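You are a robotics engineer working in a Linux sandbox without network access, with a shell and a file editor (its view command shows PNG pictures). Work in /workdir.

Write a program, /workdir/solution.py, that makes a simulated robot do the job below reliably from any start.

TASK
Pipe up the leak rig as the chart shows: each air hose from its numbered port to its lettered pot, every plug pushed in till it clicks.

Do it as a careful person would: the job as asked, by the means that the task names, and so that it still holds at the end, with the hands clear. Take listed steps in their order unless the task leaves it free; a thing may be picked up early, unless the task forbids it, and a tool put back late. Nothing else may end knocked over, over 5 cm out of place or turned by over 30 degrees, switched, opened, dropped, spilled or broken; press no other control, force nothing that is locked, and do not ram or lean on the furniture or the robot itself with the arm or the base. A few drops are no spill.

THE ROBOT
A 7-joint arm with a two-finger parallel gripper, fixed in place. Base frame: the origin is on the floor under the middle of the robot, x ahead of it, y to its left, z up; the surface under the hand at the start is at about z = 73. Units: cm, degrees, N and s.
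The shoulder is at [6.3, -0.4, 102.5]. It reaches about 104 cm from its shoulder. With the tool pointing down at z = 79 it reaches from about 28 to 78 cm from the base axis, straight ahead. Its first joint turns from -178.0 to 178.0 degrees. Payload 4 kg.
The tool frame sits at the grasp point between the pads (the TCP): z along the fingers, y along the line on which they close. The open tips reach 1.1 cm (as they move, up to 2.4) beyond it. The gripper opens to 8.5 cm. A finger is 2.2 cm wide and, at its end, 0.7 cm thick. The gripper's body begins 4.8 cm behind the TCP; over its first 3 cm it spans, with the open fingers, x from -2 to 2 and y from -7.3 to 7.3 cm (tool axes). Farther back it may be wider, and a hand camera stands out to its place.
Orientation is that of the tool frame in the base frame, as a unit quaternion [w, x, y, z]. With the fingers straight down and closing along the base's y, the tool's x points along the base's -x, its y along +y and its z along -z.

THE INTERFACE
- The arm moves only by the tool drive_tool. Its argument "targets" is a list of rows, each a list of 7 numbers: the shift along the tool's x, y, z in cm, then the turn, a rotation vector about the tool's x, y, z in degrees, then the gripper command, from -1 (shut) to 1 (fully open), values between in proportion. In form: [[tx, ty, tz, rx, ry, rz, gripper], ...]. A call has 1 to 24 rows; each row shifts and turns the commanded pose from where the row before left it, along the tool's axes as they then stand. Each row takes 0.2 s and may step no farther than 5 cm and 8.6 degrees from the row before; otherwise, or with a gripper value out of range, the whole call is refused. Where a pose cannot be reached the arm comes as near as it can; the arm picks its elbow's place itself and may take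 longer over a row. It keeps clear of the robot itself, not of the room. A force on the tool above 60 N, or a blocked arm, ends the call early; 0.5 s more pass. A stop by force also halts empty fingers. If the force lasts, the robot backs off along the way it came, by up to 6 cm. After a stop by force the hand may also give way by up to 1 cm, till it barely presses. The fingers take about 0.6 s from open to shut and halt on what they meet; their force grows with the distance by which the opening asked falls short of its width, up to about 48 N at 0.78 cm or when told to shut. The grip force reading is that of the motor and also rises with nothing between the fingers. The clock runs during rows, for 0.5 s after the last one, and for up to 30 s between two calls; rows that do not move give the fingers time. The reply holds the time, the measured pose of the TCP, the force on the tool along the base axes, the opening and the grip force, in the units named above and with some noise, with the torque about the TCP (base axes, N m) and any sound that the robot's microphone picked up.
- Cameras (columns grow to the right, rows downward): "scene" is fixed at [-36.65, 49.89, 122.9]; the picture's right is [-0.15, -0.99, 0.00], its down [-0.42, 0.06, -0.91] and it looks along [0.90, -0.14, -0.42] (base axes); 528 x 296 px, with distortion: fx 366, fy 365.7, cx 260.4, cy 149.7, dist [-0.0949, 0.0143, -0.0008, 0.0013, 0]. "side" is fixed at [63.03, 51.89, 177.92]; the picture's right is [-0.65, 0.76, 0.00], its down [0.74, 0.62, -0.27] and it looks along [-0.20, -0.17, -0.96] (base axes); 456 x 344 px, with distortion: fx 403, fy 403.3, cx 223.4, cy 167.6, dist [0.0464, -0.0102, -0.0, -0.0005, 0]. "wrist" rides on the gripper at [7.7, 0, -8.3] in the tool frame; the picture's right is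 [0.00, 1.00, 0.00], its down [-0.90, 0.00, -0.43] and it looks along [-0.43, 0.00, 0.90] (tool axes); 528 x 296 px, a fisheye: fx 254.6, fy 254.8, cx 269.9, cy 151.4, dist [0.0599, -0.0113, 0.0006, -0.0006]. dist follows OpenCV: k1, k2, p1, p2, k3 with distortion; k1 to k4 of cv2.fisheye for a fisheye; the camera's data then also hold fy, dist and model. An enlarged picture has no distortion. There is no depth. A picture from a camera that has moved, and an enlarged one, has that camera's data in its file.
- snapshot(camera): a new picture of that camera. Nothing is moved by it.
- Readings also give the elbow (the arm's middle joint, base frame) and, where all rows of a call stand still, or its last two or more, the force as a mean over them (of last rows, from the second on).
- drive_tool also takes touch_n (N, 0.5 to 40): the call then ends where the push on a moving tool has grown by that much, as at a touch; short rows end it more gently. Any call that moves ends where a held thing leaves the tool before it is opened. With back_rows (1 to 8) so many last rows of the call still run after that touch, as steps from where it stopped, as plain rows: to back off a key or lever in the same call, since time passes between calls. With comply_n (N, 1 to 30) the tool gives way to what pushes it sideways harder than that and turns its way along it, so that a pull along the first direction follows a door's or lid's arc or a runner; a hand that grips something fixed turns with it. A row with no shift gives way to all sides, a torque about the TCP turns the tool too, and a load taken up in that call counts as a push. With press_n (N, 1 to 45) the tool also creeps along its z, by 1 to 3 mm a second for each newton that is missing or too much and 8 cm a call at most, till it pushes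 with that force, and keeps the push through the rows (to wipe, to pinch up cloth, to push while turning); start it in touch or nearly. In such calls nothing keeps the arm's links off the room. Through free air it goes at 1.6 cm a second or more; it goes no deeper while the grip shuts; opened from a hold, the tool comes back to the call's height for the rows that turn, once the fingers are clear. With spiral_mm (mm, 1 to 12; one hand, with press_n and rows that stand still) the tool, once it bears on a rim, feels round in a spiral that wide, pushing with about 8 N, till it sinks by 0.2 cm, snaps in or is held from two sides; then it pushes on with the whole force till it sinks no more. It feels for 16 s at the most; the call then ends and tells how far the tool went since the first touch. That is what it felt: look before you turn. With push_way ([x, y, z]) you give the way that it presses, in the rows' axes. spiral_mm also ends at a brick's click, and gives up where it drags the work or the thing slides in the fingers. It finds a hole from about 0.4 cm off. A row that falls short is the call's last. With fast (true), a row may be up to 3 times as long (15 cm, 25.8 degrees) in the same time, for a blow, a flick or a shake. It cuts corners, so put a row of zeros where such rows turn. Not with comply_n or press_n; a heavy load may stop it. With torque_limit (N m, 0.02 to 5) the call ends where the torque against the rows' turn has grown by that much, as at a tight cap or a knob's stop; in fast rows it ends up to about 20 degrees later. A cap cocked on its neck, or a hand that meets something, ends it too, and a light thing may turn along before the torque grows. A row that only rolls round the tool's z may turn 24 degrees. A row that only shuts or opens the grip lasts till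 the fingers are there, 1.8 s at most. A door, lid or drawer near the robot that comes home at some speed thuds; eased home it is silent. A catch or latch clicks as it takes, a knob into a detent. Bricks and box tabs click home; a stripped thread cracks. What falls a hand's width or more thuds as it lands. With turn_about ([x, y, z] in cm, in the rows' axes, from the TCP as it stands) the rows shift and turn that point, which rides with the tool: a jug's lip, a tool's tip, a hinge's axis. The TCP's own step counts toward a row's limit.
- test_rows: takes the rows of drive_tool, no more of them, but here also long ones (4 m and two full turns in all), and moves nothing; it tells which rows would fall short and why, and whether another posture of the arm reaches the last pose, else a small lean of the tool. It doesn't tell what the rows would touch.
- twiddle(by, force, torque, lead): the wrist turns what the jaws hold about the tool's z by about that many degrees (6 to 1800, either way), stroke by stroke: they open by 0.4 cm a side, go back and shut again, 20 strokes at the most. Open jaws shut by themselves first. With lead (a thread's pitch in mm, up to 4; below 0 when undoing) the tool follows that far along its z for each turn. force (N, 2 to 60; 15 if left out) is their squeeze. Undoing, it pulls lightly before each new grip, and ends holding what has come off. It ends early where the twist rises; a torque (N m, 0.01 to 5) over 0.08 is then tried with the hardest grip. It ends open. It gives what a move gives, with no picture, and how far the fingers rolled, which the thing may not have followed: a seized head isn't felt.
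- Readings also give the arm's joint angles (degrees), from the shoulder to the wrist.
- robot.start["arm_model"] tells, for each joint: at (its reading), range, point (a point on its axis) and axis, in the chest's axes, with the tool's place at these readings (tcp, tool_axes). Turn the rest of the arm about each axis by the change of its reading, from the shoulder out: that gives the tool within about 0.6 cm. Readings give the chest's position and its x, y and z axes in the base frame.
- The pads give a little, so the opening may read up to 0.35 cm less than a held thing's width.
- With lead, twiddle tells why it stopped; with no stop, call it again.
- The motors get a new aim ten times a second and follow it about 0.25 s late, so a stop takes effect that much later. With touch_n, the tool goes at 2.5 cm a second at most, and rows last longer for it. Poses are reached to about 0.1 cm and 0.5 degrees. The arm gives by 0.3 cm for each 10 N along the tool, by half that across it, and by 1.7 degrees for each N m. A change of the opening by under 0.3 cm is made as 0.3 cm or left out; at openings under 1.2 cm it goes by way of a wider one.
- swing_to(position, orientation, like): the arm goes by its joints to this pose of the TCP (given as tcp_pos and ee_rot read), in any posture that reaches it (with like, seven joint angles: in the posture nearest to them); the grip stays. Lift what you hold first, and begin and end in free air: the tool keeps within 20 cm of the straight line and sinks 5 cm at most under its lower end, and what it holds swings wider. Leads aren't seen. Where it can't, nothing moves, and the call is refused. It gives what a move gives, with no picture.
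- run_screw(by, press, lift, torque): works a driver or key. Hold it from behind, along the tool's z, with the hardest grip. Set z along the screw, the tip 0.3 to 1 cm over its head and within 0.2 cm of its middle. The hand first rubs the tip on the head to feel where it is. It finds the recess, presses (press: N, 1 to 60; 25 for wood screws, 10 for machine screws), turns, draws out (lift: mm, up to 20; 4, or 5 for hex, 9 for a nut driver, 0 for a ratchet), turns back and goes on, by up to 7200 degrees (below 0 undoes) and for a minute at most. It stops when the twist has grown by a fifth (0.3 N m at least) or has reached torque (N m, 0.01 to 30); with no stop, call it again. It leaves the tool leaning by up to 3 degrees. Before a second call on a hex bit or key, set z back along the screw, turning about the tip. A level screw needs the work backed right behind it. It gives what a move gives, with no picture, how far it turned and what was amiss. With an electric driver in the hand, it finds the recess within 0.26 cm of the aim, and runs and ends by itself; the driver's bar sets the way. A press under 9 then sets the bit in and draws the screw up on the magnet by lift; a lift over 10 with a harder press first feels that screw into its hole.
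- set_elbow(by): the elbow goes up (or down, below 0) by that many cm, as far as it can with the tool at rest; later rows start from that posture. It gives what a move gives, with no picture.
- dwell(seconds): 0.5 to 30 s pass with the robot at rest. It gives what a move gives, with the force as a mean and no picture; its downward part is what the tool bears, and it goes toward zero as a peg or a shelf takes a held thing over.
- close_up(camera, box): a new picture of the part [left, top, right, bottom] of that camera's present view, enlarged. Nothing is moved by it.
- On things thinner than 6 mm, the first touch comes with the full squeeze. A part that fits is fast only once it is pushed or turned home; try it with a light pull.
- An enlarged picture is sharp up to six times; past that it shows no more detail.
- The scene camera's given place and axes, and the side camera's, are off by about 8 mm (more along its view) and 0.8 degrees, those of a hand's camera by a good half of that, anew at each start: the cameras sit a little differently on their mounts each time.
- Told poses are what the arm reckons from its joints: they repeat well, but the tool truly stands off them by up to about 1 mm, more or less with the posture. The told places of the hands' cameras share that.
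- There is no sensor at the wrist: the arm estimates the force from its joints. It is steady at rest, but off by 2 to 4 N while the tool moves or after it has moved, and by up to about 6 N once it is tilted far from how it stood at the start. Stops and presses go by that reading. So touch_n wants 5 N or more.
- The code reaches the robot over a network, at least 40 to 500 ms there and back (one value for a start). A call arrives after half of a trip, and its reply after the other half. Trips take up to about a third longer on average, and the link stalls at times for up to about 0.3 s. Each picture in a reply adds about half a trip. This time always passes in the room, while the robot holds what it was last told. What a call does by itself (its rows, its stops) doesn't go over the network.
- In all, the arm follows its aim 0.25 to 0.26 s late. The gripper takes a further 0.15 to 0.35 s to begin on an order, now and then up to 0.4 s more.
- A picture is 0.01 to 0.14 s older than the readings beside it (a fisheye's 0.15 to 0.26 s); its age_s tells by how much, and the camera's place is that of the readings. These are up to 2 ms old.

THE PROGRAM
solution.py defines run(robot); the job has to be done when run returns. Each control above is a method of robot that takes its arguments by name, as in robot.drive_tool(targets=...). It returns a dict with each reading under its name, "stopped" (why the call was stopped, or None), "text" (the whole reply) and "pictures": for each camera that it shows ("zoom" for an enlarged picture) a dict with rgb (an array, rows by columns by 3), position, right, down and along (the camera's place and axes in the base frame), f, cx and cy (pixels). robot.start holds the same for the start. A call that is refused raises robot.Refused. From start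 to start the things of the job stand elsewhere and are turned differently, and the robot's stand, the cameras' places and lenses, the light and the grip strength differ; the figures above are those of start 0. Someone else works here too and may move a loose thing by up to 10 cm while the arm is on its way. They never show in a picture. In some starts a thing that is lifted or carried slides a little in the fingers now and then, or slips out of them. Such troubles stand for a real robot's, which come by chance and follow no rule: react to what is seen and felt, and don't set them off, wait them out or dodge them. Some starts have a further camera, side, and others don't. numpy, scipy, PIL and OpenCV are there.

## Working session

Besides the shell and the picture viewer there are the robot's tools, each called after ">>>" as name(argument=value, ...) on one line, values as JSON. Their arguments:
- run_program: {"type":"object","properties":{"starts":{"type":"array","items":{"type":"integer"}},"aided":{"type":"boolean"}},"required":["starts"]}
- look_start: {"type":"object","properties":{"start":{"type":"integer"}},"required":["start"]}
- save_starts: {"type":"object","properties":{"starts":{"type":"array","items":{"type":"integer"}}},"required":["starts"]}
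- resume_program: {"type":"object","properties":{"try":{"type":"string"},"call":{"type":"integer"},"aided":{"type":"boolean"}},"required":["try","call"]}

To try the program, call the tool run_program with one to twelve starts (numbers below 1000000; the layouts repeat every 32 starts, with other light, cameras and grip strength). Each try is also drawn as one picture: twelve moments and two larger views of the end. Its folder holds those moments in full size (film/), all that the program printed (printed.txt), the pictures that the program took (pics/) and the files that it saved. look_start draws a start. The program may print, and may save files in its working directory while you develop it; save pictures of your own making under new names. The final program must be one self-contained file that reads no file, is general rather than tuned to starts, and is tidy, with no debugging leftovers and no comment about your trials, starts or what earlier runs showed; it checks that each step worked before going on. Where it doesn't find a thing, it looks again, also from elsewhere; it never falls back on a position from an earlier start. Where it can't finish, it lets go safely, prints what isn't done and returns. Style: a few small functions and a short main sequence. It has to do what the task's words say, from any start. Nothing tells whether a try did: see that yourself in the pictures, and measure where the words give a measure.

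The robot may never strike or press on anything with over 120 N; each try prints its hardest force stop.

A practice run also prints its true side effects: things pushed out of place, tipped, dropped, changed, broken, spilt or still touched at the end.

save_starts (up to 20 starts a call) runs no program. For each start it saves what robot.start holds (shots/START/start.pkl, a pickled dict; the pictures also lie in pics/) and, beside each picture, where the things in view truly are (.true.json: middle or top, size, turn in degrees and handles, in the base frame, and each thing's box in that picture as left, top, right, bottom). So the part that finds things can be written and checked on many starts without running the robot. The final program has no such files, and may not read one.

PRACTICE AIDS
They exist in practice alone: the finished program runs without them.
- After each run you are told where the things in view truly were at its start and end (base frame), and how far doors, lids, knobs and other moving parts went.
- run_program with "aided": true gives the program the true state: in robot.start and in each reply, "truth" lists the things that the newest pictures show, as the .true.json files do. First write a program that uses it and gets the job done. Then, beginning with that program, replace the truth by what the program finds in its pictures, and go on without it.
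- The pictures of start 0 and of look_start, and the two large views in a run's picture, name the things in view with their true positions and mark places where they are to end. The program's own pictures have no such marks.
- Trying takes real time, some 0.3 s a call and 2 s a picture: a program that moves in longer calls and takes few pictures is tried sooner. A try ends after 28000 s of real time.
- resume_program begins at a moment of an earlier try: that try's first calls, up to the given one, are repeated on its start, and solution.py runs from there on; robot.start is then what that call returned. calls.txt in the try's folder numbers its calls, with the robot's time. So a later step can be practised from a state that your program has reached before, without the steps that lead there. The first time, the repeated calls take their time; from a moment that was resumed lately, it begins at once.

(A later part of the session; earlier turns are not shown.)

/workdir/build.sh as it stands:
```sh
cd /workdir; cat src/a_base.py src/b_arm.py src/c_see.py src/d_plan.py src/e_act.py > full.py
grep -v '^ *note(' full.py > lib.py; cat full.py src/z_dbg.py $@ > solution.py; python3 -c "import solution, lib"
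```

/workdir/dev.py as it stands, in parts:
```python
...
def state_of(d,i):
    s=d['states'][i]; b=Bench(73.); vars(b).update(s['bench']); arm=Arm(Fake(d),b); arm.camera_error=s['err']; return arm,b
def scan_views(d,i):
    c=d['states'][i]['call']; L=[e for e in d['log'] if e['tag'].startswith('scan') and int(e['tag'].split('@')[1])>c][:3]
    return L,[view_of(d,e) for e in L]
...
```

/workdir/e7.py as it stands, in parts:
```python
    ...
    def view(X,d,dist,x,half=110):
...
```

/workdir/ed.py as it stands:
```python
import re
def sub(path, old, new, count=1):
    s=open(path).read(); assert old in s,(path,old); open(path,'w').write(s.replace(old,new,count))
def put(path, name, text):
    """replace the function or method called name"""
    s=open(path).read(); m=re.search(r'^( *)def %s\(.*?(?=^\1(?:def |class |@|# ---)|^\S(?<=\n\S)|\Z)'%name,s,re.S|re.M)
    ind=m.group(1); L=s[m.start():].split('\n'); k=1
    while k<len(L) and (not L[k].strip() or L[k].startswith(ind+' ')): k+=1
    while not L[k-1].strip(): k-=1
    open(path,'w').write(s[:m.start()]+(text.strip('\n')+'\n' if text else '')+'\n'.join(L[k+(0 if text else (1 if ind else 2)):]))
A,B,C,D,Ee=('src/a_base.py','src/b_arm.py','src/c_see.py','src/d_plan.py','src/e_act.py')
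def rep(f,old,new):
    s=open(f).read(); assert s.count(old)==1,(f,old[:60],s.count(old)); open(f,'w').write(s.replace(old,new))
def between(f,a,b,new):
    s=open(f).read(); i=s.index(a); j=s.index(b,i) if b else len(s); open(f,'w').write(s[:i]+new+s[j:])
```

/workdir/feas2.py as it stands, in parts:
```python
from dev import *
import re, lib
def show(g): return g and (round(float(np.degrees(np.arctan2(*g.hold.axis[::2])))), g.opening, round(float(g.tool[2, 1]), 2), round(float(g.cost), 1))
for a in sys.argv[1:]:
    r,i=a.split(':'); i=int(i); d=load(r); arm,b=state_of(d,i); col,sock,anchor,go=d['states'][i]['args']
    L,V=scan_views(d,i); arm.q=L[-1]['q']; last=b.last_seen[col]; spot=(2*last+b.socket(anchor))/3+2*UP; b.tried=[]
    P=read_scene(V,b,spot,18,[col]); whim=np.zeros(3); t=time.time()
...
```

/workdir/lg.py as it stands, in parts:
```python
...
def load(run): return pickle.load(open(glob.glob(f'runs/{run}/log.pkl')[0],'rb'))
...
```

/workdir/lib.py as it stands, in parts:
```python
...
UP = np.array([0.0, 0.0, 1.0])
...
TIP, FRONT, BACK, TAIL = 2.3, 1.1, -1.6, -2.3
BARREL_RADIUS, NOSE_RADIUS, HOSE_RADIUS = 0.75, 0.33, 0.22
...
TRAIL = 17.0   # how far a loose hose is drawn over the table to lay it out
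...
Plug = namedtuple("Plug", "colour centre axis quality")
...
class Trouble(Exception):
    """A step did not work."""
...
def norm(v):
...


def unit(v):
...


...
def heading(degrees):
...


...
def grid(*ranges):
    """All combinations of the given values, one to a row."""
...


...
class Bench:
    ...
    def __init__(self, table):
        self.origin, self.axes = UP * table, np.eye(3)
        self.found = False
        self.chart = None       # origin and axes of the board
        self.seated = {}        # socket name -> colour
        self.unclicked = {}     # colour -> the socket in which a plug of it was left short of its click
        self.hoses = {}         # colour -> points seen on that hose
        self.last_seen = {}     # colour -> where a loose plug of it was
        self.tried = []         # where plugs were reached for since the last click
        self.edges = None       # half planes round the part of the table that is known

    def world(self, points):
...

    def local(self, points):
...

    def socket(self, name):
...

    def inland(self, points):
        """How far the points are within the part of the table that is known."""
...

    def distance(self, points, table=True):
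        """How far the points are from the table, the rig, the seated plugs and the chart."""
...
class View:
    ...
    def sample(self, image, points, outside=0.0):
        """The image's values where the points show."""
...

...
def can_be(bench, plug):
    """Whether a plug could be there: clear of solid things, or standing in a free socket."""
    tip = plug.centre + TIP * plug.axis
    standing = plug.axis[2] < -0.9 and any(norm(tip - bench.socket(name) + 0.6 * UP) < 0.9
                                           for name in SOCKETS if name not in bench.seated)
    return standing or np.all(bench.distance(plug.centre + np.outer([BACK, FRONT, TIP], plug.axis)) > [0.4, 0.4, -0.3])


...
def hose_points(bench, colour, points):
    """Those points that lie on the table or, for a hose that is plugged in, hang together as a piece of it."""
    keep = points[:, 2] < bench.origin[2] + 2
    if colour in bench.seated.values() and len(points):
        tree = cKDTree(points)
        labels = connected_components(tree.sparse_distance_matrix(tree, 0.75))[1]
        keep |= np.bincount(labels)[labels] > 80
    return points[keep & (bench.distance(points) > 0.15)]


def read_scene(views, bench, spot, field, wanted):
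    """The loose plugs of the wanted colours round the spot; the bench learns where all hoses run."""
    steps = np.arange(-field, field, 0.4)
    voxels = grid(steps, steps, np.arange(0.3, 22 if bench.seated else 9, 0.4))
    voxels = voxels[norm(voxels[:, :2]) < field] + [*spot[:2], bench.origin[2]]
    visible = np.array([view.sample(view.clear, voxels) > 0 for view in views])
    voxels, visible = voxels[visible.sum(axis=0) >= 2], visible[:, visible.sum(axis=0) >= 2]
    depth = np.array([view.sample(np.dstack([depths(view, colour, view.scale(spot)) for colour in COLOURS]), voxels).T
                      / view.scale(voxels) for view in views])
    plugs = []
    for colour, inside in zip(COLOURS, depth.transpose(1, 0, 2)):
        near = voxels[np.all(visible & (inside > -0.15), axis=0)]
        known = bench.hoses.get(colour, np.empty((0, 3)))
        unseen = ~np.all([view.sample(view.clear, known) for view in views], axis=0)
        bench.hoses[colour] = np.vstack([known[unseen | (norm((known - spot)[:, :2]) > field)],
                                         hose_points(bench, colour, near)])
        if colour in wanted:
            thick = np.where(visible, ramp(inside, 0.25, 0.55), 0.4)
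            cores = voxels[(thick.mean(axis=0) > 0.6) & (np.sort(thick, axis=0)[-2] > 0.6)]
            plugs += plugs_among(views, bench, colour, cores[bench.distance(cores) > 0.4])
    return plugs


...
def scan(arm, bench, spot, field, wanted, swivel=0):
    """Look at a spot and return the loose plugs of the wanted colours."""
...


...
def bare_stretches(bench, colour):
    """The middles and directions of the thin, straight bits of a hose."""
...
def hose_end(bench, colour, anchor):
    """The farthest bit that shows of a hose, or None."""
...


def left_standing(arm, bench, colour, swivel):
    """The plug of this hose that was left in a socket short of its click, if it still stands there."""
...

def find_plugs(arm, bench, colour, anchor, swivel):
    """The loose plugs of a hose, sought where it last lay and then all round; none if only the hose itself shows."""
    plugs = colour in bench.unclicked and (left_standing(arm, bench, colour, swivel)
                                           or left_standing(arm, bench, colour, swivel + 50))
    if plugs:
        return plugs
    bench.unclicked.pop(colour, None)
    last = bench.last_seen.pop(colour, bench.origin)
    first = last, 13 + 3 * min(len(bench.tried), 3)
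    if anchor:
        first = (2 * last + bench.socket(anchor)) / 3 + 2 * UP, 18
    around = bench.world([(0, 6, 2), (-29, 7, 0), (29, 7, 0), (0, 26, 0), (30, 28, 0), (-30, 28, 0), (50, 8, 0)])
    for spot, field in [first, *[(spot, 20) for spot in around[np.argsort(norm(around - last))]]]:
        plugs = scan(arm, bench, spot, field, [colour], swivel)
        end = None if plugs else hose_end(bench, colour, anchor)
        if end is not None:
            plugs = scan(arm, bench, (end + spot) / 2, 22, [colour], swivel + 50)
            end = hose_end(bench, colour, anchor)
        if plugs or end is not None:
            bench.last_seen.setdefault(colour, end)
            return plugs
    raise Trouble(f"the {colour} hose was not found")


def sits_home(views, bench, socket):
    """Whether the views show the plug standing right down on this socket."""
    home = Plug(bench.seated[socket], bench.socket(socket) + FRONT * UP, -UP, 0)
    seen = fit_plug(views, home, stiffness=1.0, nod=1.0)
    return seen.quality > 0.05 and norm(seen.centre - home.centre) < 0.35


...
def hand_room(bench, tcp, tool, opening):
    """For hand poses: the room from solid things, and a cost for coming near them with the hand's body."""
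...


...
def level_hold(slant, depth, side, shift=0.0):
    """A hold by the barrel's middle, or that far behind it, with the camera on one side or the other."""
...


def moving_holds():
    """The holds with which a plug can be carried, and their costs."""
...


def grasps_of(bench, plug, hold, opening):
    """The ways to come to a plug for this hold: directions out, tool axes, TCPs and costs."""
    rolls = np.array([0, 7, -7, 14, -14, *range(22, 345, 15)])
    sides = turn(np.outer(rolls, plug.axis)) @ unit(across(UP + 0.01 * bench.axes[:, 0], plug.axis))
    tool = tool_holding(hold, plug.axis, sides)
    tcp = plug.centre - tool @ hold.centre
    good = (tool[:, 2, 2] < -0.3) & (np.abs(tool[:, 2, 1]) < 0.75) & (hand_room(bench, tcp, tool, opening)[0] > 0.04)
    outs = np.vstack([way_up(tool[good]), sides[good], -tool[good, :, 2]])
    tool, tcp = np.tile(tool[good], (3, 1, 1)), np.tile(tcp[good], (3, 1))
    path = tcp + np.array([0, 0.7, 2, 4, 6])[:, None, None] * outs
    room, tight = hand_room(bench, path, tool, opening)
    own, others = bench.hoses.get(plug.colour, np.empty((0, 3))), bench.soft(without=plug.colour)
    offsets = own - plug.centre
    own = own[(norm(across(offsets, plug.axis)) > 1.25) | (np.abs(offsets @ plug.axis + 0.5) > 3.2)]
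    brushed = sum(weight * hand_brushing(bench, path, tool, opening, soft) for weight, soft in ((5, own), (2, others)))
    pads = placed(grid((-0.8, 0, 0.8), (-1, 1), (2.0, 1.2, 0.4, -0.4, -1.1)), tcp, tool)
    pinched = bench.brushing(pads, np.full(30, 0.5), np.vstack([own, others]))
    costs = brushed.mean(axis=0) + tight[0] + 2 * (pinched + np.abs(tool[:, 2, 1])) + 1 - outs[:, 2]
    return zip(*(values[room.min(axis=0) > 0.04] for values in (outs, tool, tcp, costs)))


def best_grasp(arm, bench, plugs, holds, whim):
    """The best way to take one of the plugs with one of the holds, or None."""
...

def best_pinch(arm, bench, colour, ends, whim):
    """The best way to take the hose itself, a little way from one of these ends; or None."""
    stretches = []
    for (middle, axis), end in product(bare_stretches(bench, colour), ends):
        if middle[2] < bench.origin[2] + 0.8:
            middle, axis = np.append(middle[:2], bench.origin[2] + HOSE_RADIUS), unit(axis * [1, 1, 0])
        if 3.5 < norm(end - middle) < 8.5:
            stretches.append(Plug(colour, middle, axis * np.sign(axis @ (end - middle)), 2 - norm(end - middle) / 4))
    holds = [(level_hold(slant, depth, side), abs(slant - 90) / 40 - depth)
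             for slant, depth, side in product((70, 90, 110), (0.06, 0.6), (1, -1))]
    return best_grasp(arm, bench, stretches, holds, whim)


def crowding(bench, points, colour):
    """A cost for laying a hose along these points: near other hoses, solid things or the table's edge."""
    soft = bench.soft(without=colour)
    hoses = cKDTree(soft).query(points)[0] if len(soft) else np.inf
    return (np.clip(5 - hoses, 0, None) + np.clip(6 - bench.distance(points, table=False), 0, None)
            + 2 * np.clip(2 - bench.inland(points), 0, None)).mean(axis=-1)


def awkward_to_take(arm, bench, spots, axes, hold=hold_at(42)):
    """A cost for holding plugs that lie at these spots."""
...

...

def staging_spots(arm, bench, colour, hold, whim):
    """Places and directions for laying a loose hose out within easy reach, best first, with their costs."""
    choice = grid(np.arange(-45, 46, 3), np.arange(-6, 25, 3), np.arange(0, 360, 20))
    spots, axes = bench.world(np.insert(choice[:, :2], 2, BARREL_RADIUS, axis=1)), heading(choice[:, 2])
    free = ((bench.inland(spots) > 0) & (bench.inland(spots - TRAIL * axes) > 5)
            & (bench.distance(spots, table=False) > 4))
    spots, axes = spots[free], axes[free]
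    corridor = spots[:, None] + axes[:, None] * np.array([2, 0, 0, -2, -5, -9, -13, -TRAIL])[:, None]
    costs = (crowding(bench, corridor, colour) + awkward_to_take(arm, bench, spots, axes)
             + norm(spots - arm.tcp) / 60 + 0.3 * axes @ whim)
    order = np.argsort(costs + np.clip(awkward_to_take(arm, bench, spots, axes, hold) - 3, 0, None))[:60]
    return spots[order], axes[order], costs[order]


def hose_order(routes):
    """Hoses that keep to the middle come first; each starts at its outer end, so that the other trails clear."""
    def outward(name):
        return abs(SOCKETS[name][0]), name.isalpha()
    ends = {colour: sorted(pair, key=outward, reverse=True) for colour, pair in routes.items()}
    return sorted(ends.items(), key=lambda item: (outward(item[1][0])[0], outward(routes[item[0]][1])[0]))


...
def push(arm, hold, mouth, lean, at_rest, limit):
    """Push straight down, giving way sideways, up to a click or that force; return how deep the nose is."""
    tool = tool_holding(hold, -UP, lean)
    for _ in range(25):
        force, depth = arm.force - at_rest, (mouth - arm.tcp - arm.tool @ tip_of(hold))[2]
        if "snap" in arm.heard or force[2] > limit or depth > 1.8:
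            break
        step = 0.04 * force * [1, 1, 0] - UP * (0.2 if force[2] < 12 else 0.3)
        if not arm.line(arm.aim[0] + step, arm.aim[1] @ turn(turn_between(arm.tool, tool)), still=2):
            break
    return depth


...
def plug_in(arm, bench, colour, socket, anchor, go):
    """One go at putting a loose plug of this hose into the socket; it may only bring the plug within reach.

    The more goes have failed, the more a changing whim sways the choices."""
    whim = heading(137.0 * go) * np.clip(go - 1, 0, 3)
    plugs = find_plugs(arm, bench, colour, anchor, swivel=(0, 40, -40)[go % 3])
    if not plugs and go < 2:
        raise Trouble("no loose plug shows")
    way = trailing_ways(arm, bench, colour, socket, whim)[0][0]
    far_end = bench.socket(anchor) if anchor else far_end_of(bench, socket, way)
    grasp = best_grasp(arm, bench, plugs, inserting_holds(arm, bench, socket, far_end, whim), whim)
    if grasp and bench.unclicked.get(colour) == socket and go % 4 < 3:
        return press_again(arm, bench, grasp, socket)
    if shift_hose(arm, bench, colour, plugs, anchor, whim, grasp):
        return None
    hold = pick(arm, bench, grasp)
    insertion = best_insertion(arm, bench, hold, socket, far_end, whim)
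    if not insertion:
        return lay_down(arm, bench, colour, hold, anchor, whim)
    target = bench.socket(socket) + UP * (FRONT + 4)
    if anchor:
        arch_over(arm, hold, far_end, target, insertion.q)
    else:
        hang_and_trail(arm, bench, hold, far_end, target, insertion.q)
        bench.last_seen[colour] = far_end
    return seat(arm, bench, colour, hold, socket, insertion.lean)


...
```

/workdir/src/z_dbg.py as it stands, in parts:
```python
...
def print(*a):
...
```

```bash
cd /workdir && python3 - <<'E'
from ed import *
rep(C,"> [0.4, 0.4, -0.3])","> [0.15, 0.25, -0.3])")
rep(A,"""        self.edges = None       # half planes round the part of the table that is known
""","""        self.handled = set()    # the colours of the hoses that have been lifted
        self.edges = np.array([[0, 0, -np.inf]])   # half planes round the part of the table that is known
""")
rep(C,'''    """Those points that lie on the table or, for a hose that is plugged in, hang together as a piece of it."""
    keep = points[:, 2] < bench.origin[2] + 2
    if colour in bench.seated.values() and len(points):''','''    """Those points that lie on the table or, for a hose that has been handled, hang together as a piece of it."""
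    keep = points[:, 2] < bench.origin[2] + 2
    if colour in bench.handled and len(points):''')
rep(C,"""    visible = np.array([view.sample(view.clear, voxels) > 0 for view in views])
""","""    voxels = voxels[bench.inland(voxels) > -15]
    visible = np.array([view.sample(view.clear, voxels) > 0 for view in views])
""")
between(C,"def find_plugs(","def sits_home(",'''def search_spots(bench, last, anchor):
    """Spots and fields to look at for a plug: where it last lay, then all round the rig."""
    first = last, 13 + 3 * min(len(bench.tried), 3)
    if anchor:
        first = (2 * last + bench.socket(anchor)) / 3 + 2 * UP, 18
    around = bench.world([(0, 6, 2), (-29, 7, 0), (29, 7, 0), (0, 26, 0), (30, 24, 0), (-30, 24, 0), (42, 8, 0)])
    return [first, *[(spot, 20) for spot in around[np.argsort(norm(around - last))]]]


def find_plugs(arm, bench, colour, anchor, go):
    """The loose plugs of a hose; none if only the hose itself shows.  Every other go searches on even then."""
    swivel, end = (0, 40, -40)[go % 3], None
    plugs = colour in bench.unclicked and (left_standing(arm, bench, colour, swivel)
                                           or left_standing(arm, bench, colour, swivel + 50))
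    if plugs:
        return plugs
    bench.unclicked.pop(colour, None)
    for spot, field in search_spots(bench, bench.last_seen.pop(colour, bench.origin), anchor):
        plugs = scan(arm, bench, spot, field, [colour], swivel)
        if not plugs and end is None and (end := hose_end(bench, colour, anchor)) is not None:
            plugs = scan(arm, bench, (end + spot) / 2, 22, [colour], swivel + 50)
        if plugs:
            return plugs
        if end is not None and go % 2 == 0:
            break
    if end is None:
        raise Trouble(f"the {colour} hose was not found")
    farther = hose_end(bench, colour, anchor)
    bench.last_seen[colour] = end if farther is None else farther
    return []


''')
rep(Ee,"plugs = find_plugs(arm, bench, colour, anchor, swivel=(0, 40, -40)[go % 3])","plugs = find_plugs(arm, bench, colour, anchor, go)")
rep(Ee,"""    bench.unclicked.pop(colour, None)
    arm.trail = [arm.q]""","""    bench.unclicked.pop(colour, None)
    bench.handled.add(colour)
    arm.trail = [arm.q]""")
rep(Ee,'''    """Push straight down, giving way sideways, up to a click or that force; return how deep the nose is."""''','''    """Push straight down, giving way sideways, up to that force or a lesser one after a click; return the depth."""''')
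rep(Ee,"""        if "snap" in arm.heard or force[2] > limit or depth > 1.8:""","""        if force[2] > (min(limit, 32) if "snap" in arm.heard else limit) or depth > 1.8:""")
rep(D,"""    good = (tool[:, 2, 2] < -0.3) & (np.abs(tool[:, 2, 1]) < 0.75) & (hand_room(bench, tcp, tool, opening)[0] > 0.04)
""","""    good = (tool[:, 2, 2] < -0.3) & (np.abs(tool[:, 2, 1]) < 0.75) & (hand_room(bench, tcp, tool, opening)[0] > 0.04)
    good[good] = hand_room(bench, tcp[good], tool[good], 2 * BARREL_RADIUS)[0] > -0.05
""")
between(D,"def best_pinch(","def crowding(",'''def best_pinch(arm, bench, colour, ends, whim):
    """The best way to take the hose itself, near one of these ends if the other one is plugged in; or None."""
    lying, raised, farthest = [], [], 8.5 if colour in bench.seated.values() else np.inf
    for middle, axis in bare_stretches(bench, colour):
        on_table = middle[2] < bench.origin[2] + 0.8
        if on_table:
            middle, axis = np.append(middle[:2], bench.origin[2] + HOSE_RADIUS), unit(axis * [1, 1, 0])
        to_end = min((end - middle for end in ends), key=norm)
        if 3.5 < norm(to_end) < farthest:
            stretch = Plug(colour, middle, axis * np.copysign(1, axis @ to_end), 2 - norm(to_end) / 4)
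            (lying if on_table else raised).append(stretch)
    grasps = [best_grasp(arm, bench, stretches, pinching_holds(depths), whim)
              for stretches, depths in ((lying, [0.06]), (raised, [0.5, 0.9]))]
    return min(filter(None, grasps), key=lambda grasp: grasp.cost, default=None)


''')
rep(D,'''def grasps_of(''','''def pinching_holds(depths):
    """The holds with which a hose can be taken by a bare stretch, and their costs."""
    return [(level_hold(slant, depth, side), abs(slant - 90) / 40 - depth)
            for slant, depth, side in product((70, 90, 110), depths, (1, -1))]


def grasps_of(''')
between(D,"def staging_spots(","def hose_order(",'''def staging_spots(arm, bench, colour, hold, whim):
    """Places and directions for laying a loose hose out within easy reach, best first, with their costs."""
    choice = grid(np.arange(-45, 46, 3), np.arange(-6, 25, 3), np.arange(0, 360, 20))
    spots, axes = bench.world(np.insert(choice[:, :2], 2, BARREL_RADIUS, axis=1)), heading(choice[:, 2])
    free = (bench.inland(spots) > 0) & (bench.distance(spots, table=False) > 4)
    spots, axes = spots[free], axes[free]
    corridor = spots[:, None] + axes[:, None] * np.array([2, 0, 0, -2, -5, -9, -13, -TRAIL])[:, None]
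    astray = np.clip([5 - bench.inland(corridor[:, -1]), 4 - bench.distance(corridor, table=False).min(axis=1)], 0, None)
    costs = (crowding(bench, corridor, colour) + awkward_to_take(arm, bench, spots, axes) + 2 * astray.sum(axis=0)
             + norm(spots - arm.tcp) / 60 + 0.3 * axes @ whim)
    order = np.argsort(costs + np.clip(awkward_to_take(arm, bench, spots, axes, hold) - 3, 0, None))[:60]
    return spots[order], axes[order], costs[order]


''')
s=open('dev.py').read().replace("vars(b).update(s['bench']);","vars(b).update(s['bench']); b.handled|=set(b.seated.values());"); open('dev.py','w').write(s)
E
sh build.sh; awk 'length>120{print FILENAME": "FNR": "$0}' lib.py
python3 feas2.py 031_start1012:1 031_start1012:2 031_start1012:6 031_start1019:1 031_start1019:4 031_start1017:1 031_start1020:1 031_start1015:1 031_start1022:1 031_start1011:1
cat > chk_stage.py <<'E'
from dev import *
for f in sorted(glob.glob('runs/03[01]*/log.pkl')):
    r=f.split('/')[1]; d=load(r); out=[]
    for i,s in enumerate(d['states']):
        if s['args'][2] is None and s['args'][3]==0 and s['args'][0] in('black','green','blue') and s['args'][1] in '5AE':
            arm,b=state_of(d,i); c=s['args'][0]
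            sp,ax,co=staging_spots(arm,b,c,level_hold(90,.6,1),np.zeros(3))
            out.append(f"{c[:3]} {b.local(sp[0]-TRAIL*ax[0])[:2].round().astype(int)}>{b.local(sp[0])[:2].round().astype(int)} {co[0]:.1f}")
    print(r[-7:],' | '.join(out))
E
python3 chk_stage.py
```

```text
lib.py: 798:     return standing or np.all(bench.distance(plug.centre + np.outer([BACK, FRONT, TIP], plug.axis)) > [0.15, 0.25, -0.3])
lib.py: 1146:     astray = np.clip([5 - bench.inland(corridor[:, -1]), 4 - bench.distance(corridor, table=False).min(axis=1)], 0, None)
031_start1012:1 [17.52  9.14  1.14] ins (58, 3.4, 0.12, 6.2) fetch (-75, 3.4, -0.01, 4.4) drag (-110, 2.0, -0.57, 4.1) 2
031_start1012:2 [17.42  8.13  1.16] ins (58, 3.4, 0.23, 8.1) fetch (-75, 3.4, -0.12, 4.9) drag None 1
031_start1012:6 [17.1   9.36  1.32] ins (50, 3.4, 0.01, 3.7) fetch (-75, 3.4, -0.01, 4.2) drag None 2
031_start1019:1 [17.5   8.04  1.04] ins (58, 3.4, 0.23, 7.2) fetch (60, 2.6, 0.01, 5.6) drag (-110, 3.4, -0.57, 2.2) 2
031_start1019:4 [17.54  8.72  1.03] ins (58, 3.4, 0.23, 8.2) fetch (-75, 2.0, -0.01, 6.0) drag None 1
031_start1017:1 [17.54  9.35  1.07] ins (58, 3.4, 0.23, 5.4) fetch (-105, 3.4, -0.12, 4.8) drag (-110, 2.6, -0.73, 6.7) 2
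031_start1020:1 [17.53  9.67  1.03] ins (58, 3.4, 0.12, 6.4) fetch (60, 3.4, 0.12, 4.4) drag None 2
031_start1015:1 [17.53  9.92  1.11] ins (66, 3.4, 0.12, 6.9) fetch (-75, 3.4, -0.12, 4.6) drag None 2
031_start1022:1 [17.33  6.66  1.03] ins None fetch (60, 3.4, 0.23, 7.0) drag (-90, 2.6, -0.13, 0.3) 2
031_start1011:1 [17.47  7.46  1.06] ins (50, 3.4, 0.37, 6.7) fetch (60, 3.4, 0.12, 4.7) drag (90, 2.6, 0.24, 1.3) 2
_start1 bla [21 -3]>[33  9] 1.4 | gre [-26   1]>[-36  15] 1.4 | blu [-22   2]>[-36  12] 0.7
start10 bla [22  4]>[36 -6] 0.6 | gre [21 -4]>[36  3] 0.8 | blu [32 -5]>[33 12] 0.6
start14 bla [21  2]>[36  9] 4.1 | gre [-22  -1]>[-39  -3] 4.0 | blu [-22  -1]>[-39  -3] 2.4
_start3 bla [20 -2]>[36 -6] 1.2 | gre [20  1]>[36 -3] 1.6 | blu [20  1]>[36 -3] 1.6
_start5 bla [20  4]>[36  0] 3.1 | gre [-20  -1]>[-36   3] 2.6 | blu [-20  -1]>[-36   3] 2.0
_start9 bla [19 -1]>[36  0] 3.4 | gre [19 -1]>[36  0] 3.4 | blu [19 -1]>[36  0] 3.3
art1008 bla [20  1]>[36 -3] 2.6 | gre [20  1]>[36 -3] 3.3 | blu [22  2]>[39  3] 2.3
art1009 bla [23  1]>[39 -3] 1.1 | gre [-34   0]>[-27  15] 0.7 | blu [-34  -5]>[-33  12] 0.7
art1011 bla [21 -1]>[36  6] 2.3 | gre [-35  -2]>[-33  15] 1.0 | blu [-24   9]>[-36  -3] 0.5
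art1012 bla [23  4]>[39  0] 1.5 | gre [-22  -1]>[-39  -3] 1.4 | blu [-21   1]>[-36  -6] 0.8
art1013 bla [20 -2]>[36 -6] 1.8 | gre [20 -2]>[36 -6] 1.8 | blu [20 -2]>[36 -6] 1.8
art1015 bla [20  1]>[36 -3] 2.5 | gre [20  1]>[36 -3] 2.5 | blu [22 -2]>[39  0] 4.5
art1016 bla [23  1]>[39 -3] 1.0 | gre [23  1]>[39 -3] 1.4 | blu [23  1]>[39 -3] 1.3
art1017 bla [21 -1]>[36  6] 1.4 | gre [23  7]>[39  3] 1.7 | blu [-22  -4]>[-36   6] 0.8
art1019 bla [21  2]>[36  9] 4.4 | gre [-21   1]>[-36  -6] 1.8 | blu [-21   1]>[-36  -6] 1.6
art1020 bla [21 -1]>[36  6] 1.6 | gre [21 -1]>[36  6] 2.0 | blu [21 -1]>[36  6] 2.0
art1022 bla [23  1]>[39 -3] 1.6 | gre [-22  -4]>[-36   6] 1.6 | blu [-22  -4]>[-36   6] 0.7
art1023 bla [22  7]>[36 -3] 1.9 | gre [-20  -1]>[-36   3] 2.0 | blu [-31  -3]>[-24  12] 0.7
```

```bash
cd /workdir && cat > stg.py <<'E'
import re,sys,glob,numpy as np
np.set_printoptions(precision=0,suppress=True)
def vecs(s): return [np.array(x.split(','),float) for x in re.findall(r'\[([^\[\]]*,[^\[\]]*,[^\[\]]*)\]',s) if x.count(',')==2]
for f in sorted(sum([glob.glob(f'runs/{p}*/dbg.txt') for p in sys.argv[1:]],[])):
    T=open(f).read().replace('array(','').split('== state')[1:]
    for a,b in zip(T,T[1:]):
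        ha,hb=[re.search(r'^(red|yellow|green|blue|black) (.) \[(.*)',x,re.M) for x in (a,b)]
        m=re.search(r'lay at \[([^\]]*)\] \[([^\]]*)\]',a)
        if not(ha and m) or ha[1]+ha[2] not in('yellowD','black5','red1','greenA','blueE') or 'TROUBLE' in a: continue
        at,ax=[np.array(m[k].split(),float) for k in (1,2)]; n=np.cross([0,0,1],ax); P=vecs(ha[3]); q=vecs(hb[3]) if hb else []
        side=f"{np.cross(P[1],P[2]-P[0])[2]:+.0f}" if len(P)>=4 else '?'
        Q=sorted(q[0:4:2],key=lambda p:np.linalg.norm(p-at))
        print(f.split('/')[1][-7:],ha[1][:3],at[:2],f"{np.degrees(np.arctan2(ax[1],ax[0])):.0f}",'side',side,'->',*[np.array([(p-at)@ax,(p-at)@n]) for p in Q])
E
python3 stg.py 026 028 029 030 031
```

```text
start14 bla [-33.  -3.] -175 side +4 -> [-0. -0.] [-2.  7.]
_start2 bla [39. -3.] 5 side ? -> [-1.  0.]
start21 bla [36.  3.] 24 side -4 -> [-0. -0.]
start21 blu [36.  3.] 24 side +4 -> [-1. -0.]
_start3 blu [27.  6.] 125 side -5 -> [-3.  1.]
_start5 bla [36.  0.] 5 side +4 -> [-0. -0.]
_start9 bla [33. -0.] 25 side -3 -> [-0. -0.]
_start9 gre [-24.  -6.] 165 side +3 -> [0. 1.]
start14 yel [30.  3.] 5 side -2 -> [4. 1.]
start14 bla [33.  3.] 5 side +4 -> [-0. -0.]
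start14 red [-39.  -3.] -175 side -4 -> [ 0. -5.]
_start2 yel [36. -3.] -14 side +4 -> [2. 1.]
_start2 red [-30.  12.] 65 side -4 -> [2. 2.]
_start9 bla [33.  0.] 25 side +3 -> [-0.  0.]
_start9 red [-33.  -0.] 125 side +4 -> [3. 0.]
_start9 gre [-24.  -6.] 165 side +2 -> [0. 1.]
start14 yel [30.  3.] 5 side -2 -> [ 0. -1.]
start14 bla [36.  6.] 25 side +4 -> [-0. -0.]
_start2 yel [36. -3.] 5 side +4 -> [-0.  3.]
_start5 bla [36.  0.] 5 side +4 -> [ 0. -0.]
_start5 gre [36.  6.] 5 side ? -> [-2. -2.]
_start9 yel [36.  0.] 25 side -4 -> [3. 0.]
_start9 bla [33. -0.] 25 side -3 -> [-0.  0.]
_start9 gre [-27.  -6.] -175 side -3 -> [0. 0.]
_start1 blu [33. 12.] 84 side -4 -> [-16.  -0.]
start14 yel [30.  3.] 5 side -2 -> [ 5. -0.] [-5. 15.]
start14 bla [24.  3.] 26 side +4 -> [-1.  0.] [-4. -8.]
start14 gre [-30.  -0.] -175 side -5 -> [ 0. -0.] [0. 4.]
_start3 blu [27.  6.] 125 side -4 -> [-4.  0.]
_start5 bla [36. -0.] 5 side +4 -> [-0. -0.]
_start9 bla [33. -0.] 25 side -3 -> [0. 0.]
art1008 bla [33. -3.] -15 side -4 -> [-5.  3.]
art1008 gre [-33.  -0.] -175 side +4 -> [-0.  0.] [0. 3.]
art1009 bla [39. -3.] -15 side -4 -> [-0. -0.] [-12.   9.]
art1012 bla [39.  3.] 6 side -4 -> [-1. -0.] [-6.  5.]
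art1012 blu [39.  3.] 6 side -4 -> [-0. -0.] [-4.  8.]
art1013 bla [36.  3.] 5 side -4 -> [-0. -0.] [-8.  7.]
art1013 blu [36.  3.] 5 side -4 -> [0. 0.] [-5. -9.]
art1015 bla [36. -3.] -15 side +4 -> [-16.  -0.]
art1015 gre [36. -3.] -15 side +4 -> [-0. -0.] [-7. 10.]
art1015 blu [36.  3.] 5 side -4 -> [ 0. -0.]
art1016 bla [36.  0.] -14 side +4 -> [-0.  0.]
art1017 blu [36.  6.] 5 side +4 -> [0. 0.] [ -7. -10.]
art1019 bla [27.  0.] -16 side +4 ->
art1020 bla [36. -0.] -15 side -4 -> [-0.  0.]
art1020 blu [36. -0.] 5 side -4 -> [-0.  0.] [-4. -9.]
art1022 blu [39.  3.] 5 side -4 -> [0. 0.] [-11. -11.]
art1023 bla [36.  3.] 5 side +4 -> [0. 0.]
```

```bash
cd /workdir && python3 - <<'E'
from ed import *
rep(D,"""    astray = np.clip([5 - bench.inland(corridor[:, -1]), 4 - bench.distance(corridor, table=False).min(axis=1)], 0, None)
    costs = (crowding(bench, corridor, colour) + awkward_to_take(arm, bench, spots, axes) + 2 * astray.sum(axis=0)
             + norm(spots - arm.tcp) / 60 + 0.3 * axes @ whim)
""","""    costs = (crowding(bench, corridor, colour) + awkward_to_take(arm, bench, spots, axes) + straying(bench, spots, axes)
             + norm(spots - arm.tcp) / 60 + 0.3 * axes @ whim)
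""")
rep(D,"def staging_spots(",'''def straying(bench, spots, axes):
    """A cost for the far plug of a hose drawn out to these spots: it could catch on the rig or swing off the table."""
    trail = spots - axes * np.linspace(0, TRAIL, 5)[:, None, None]
    sides = trail[2] + np.cross(UP, axes) * np.array([9, -9])[:, None, None]
    return (2 * np.clip(4 - bench.distance(trail, table=False).min(axis=0), 0, None)
            + 2 * np.clip(5 - bench.inland(trail[-1]), 0, None) - 0.6 * bench.inland(sides).min(axis=0).clip(None, 0))


def staging_spots(''')
rep(C,"""    return standing or np.all(bench.distance(plug.centre + np.outer([BACK, FRONT, TIP], plug.axis)) > [0.15, 0.25, -0.3])
""","""    gaps = bench.distance(plug.centre + np.outer([BACK, FRONT, TIP], plug.axis))
    return standing or np.all(gaps > [0.15, 0.25, -0.3])
""")
E
sh build.sh; awk 'length>120{print FILENAME": "FNR": "$0}' lib.py; python3 chk_stage.py | cut -c1-110
cat > dbg7b.py <<'E'
from dev import *
d=load('031_start1019'); arm,b=state_of(d,7); b.handled.add('black'); L,V=scan_views(d,7); arm.q=L[-1]['q']
P=read_scene(V,b,b.last_seen['black'],16,['black']); print([(b.local(p.centre),p.axis@b.axes,p.quality) for p in P]); w=np.zeros(3)
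for g in (best_grasp(arm,b,P,moving_holds(),w),best_pinch(arm,b,'black',[p.centre for p in P],w)): print(g and (b.local(g.plug.centre),g.cost))
E
python3 dbg7b.py
```

```text
_start1 bla [21 -3]>[33  9] 1.4 | gre [-26   1]>[-36  15] 1.4 | blu [-22   2]>[-36  12] 0.7
start10 bla [22  4]>[36 -6] 0.6 | gre [21 -4]>[36  3] 0.8 | blu [26 -3]>[33 12] 0.6
start14 bla [-28   0]>[-21  15] 3.8 | gre [-20   2]>[-36   6] 2.4 | blu [-20   2]>[-36   6] 1.4
_start3 bla [20  1]>[36 -3] 1.2 | gre [20  1]>[36 -3] 1.6 | blu [20  1]>[36 -3] 1.6
_start5 bla [20  4]>[36  0] 4.9 | gre [-20  -1]>[-36   3] 4.6 | blu [21  2]>[36  9] 2.7
_start9 bla [19 -1]>[36  0] 5.0 | gre [19 -1]>[36  0] 5.0 | blu [-19  -7]>[-33   3] 2.0
art1008 bla [20  1]>[36 -3] 4.0 | gre [20  1]>[36 -3] 4.6 | blu [22  2]>[39  3] 2.8
art1009 bla [22  7]>[36 -3] 1.2 | gre [-31   3]>[-24  18] 0.9 | blu [-29  -4]>[-33  12] 0.7
art1011 bla [21 -1]>[36  6] 2.3 | gre [-26  -2]>[-36  12] 1.2 | blu [-24   9]>[-36  -3] 0.5
art1012 bla [23  4]>[39  0] 2.1 | gre [-22   2]>[-39   0] 2.2 | blu [-22   2]>[-39   0] 0.9
art1013 bla [20  1]>[36 -3] 3.3 | gre [20  1]>[36 -3] 3.3 | blu [20  1]>[36 -3] 3.3
art1015 bla [21 -1]>[36  6] 1.5 | gre [20  1]>[36 -3] 4.3 | blu [19  1]>[36  3] 4.3
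art1016 bla [23  4]>[39  0] 1.6 | gre [23  4]>[39  0] 2.5 | blu [21 -1]>[36  6] 2.0
art1017 bla [21 -1]>[36  6] 1.4 | gre [23  7]>[39  3] 1.7 | blu [-22  -4]>[-36   6] 0.8
art1019 bla [-21   1]>[-36  -6] 6.2 | gre [-21   1]>[-36  -6] 2.6 | blu [-21   1]>[-36  -6] 2.3
art1020 bla [21 -1]>[36  6] 1.6 | gre [21 -1]>[36  6] 2.0 | blu [21 -1]>[36  6] 2.0
art1022 bla [-22  -5]>[-21  12] 2.3 | gre [-22  -4]>[-36   6] 1.7 | blu [-22  -4]>[-36   6] 0.8
art1023 bla [24  2]>[39  9] 1.9 | gre [-20  -1]>[-36   3] 2.0 | blu [-31  -3]>[-24  12] 0.7
[(array([16.59,  2.16,  1.66]), array([ 0.57,  0.48, -0.67]), np.float64(0.5520420258519779))]
(array([16.59,  2.16,  1.66]), np.float64(8.614061297079552))
None
```

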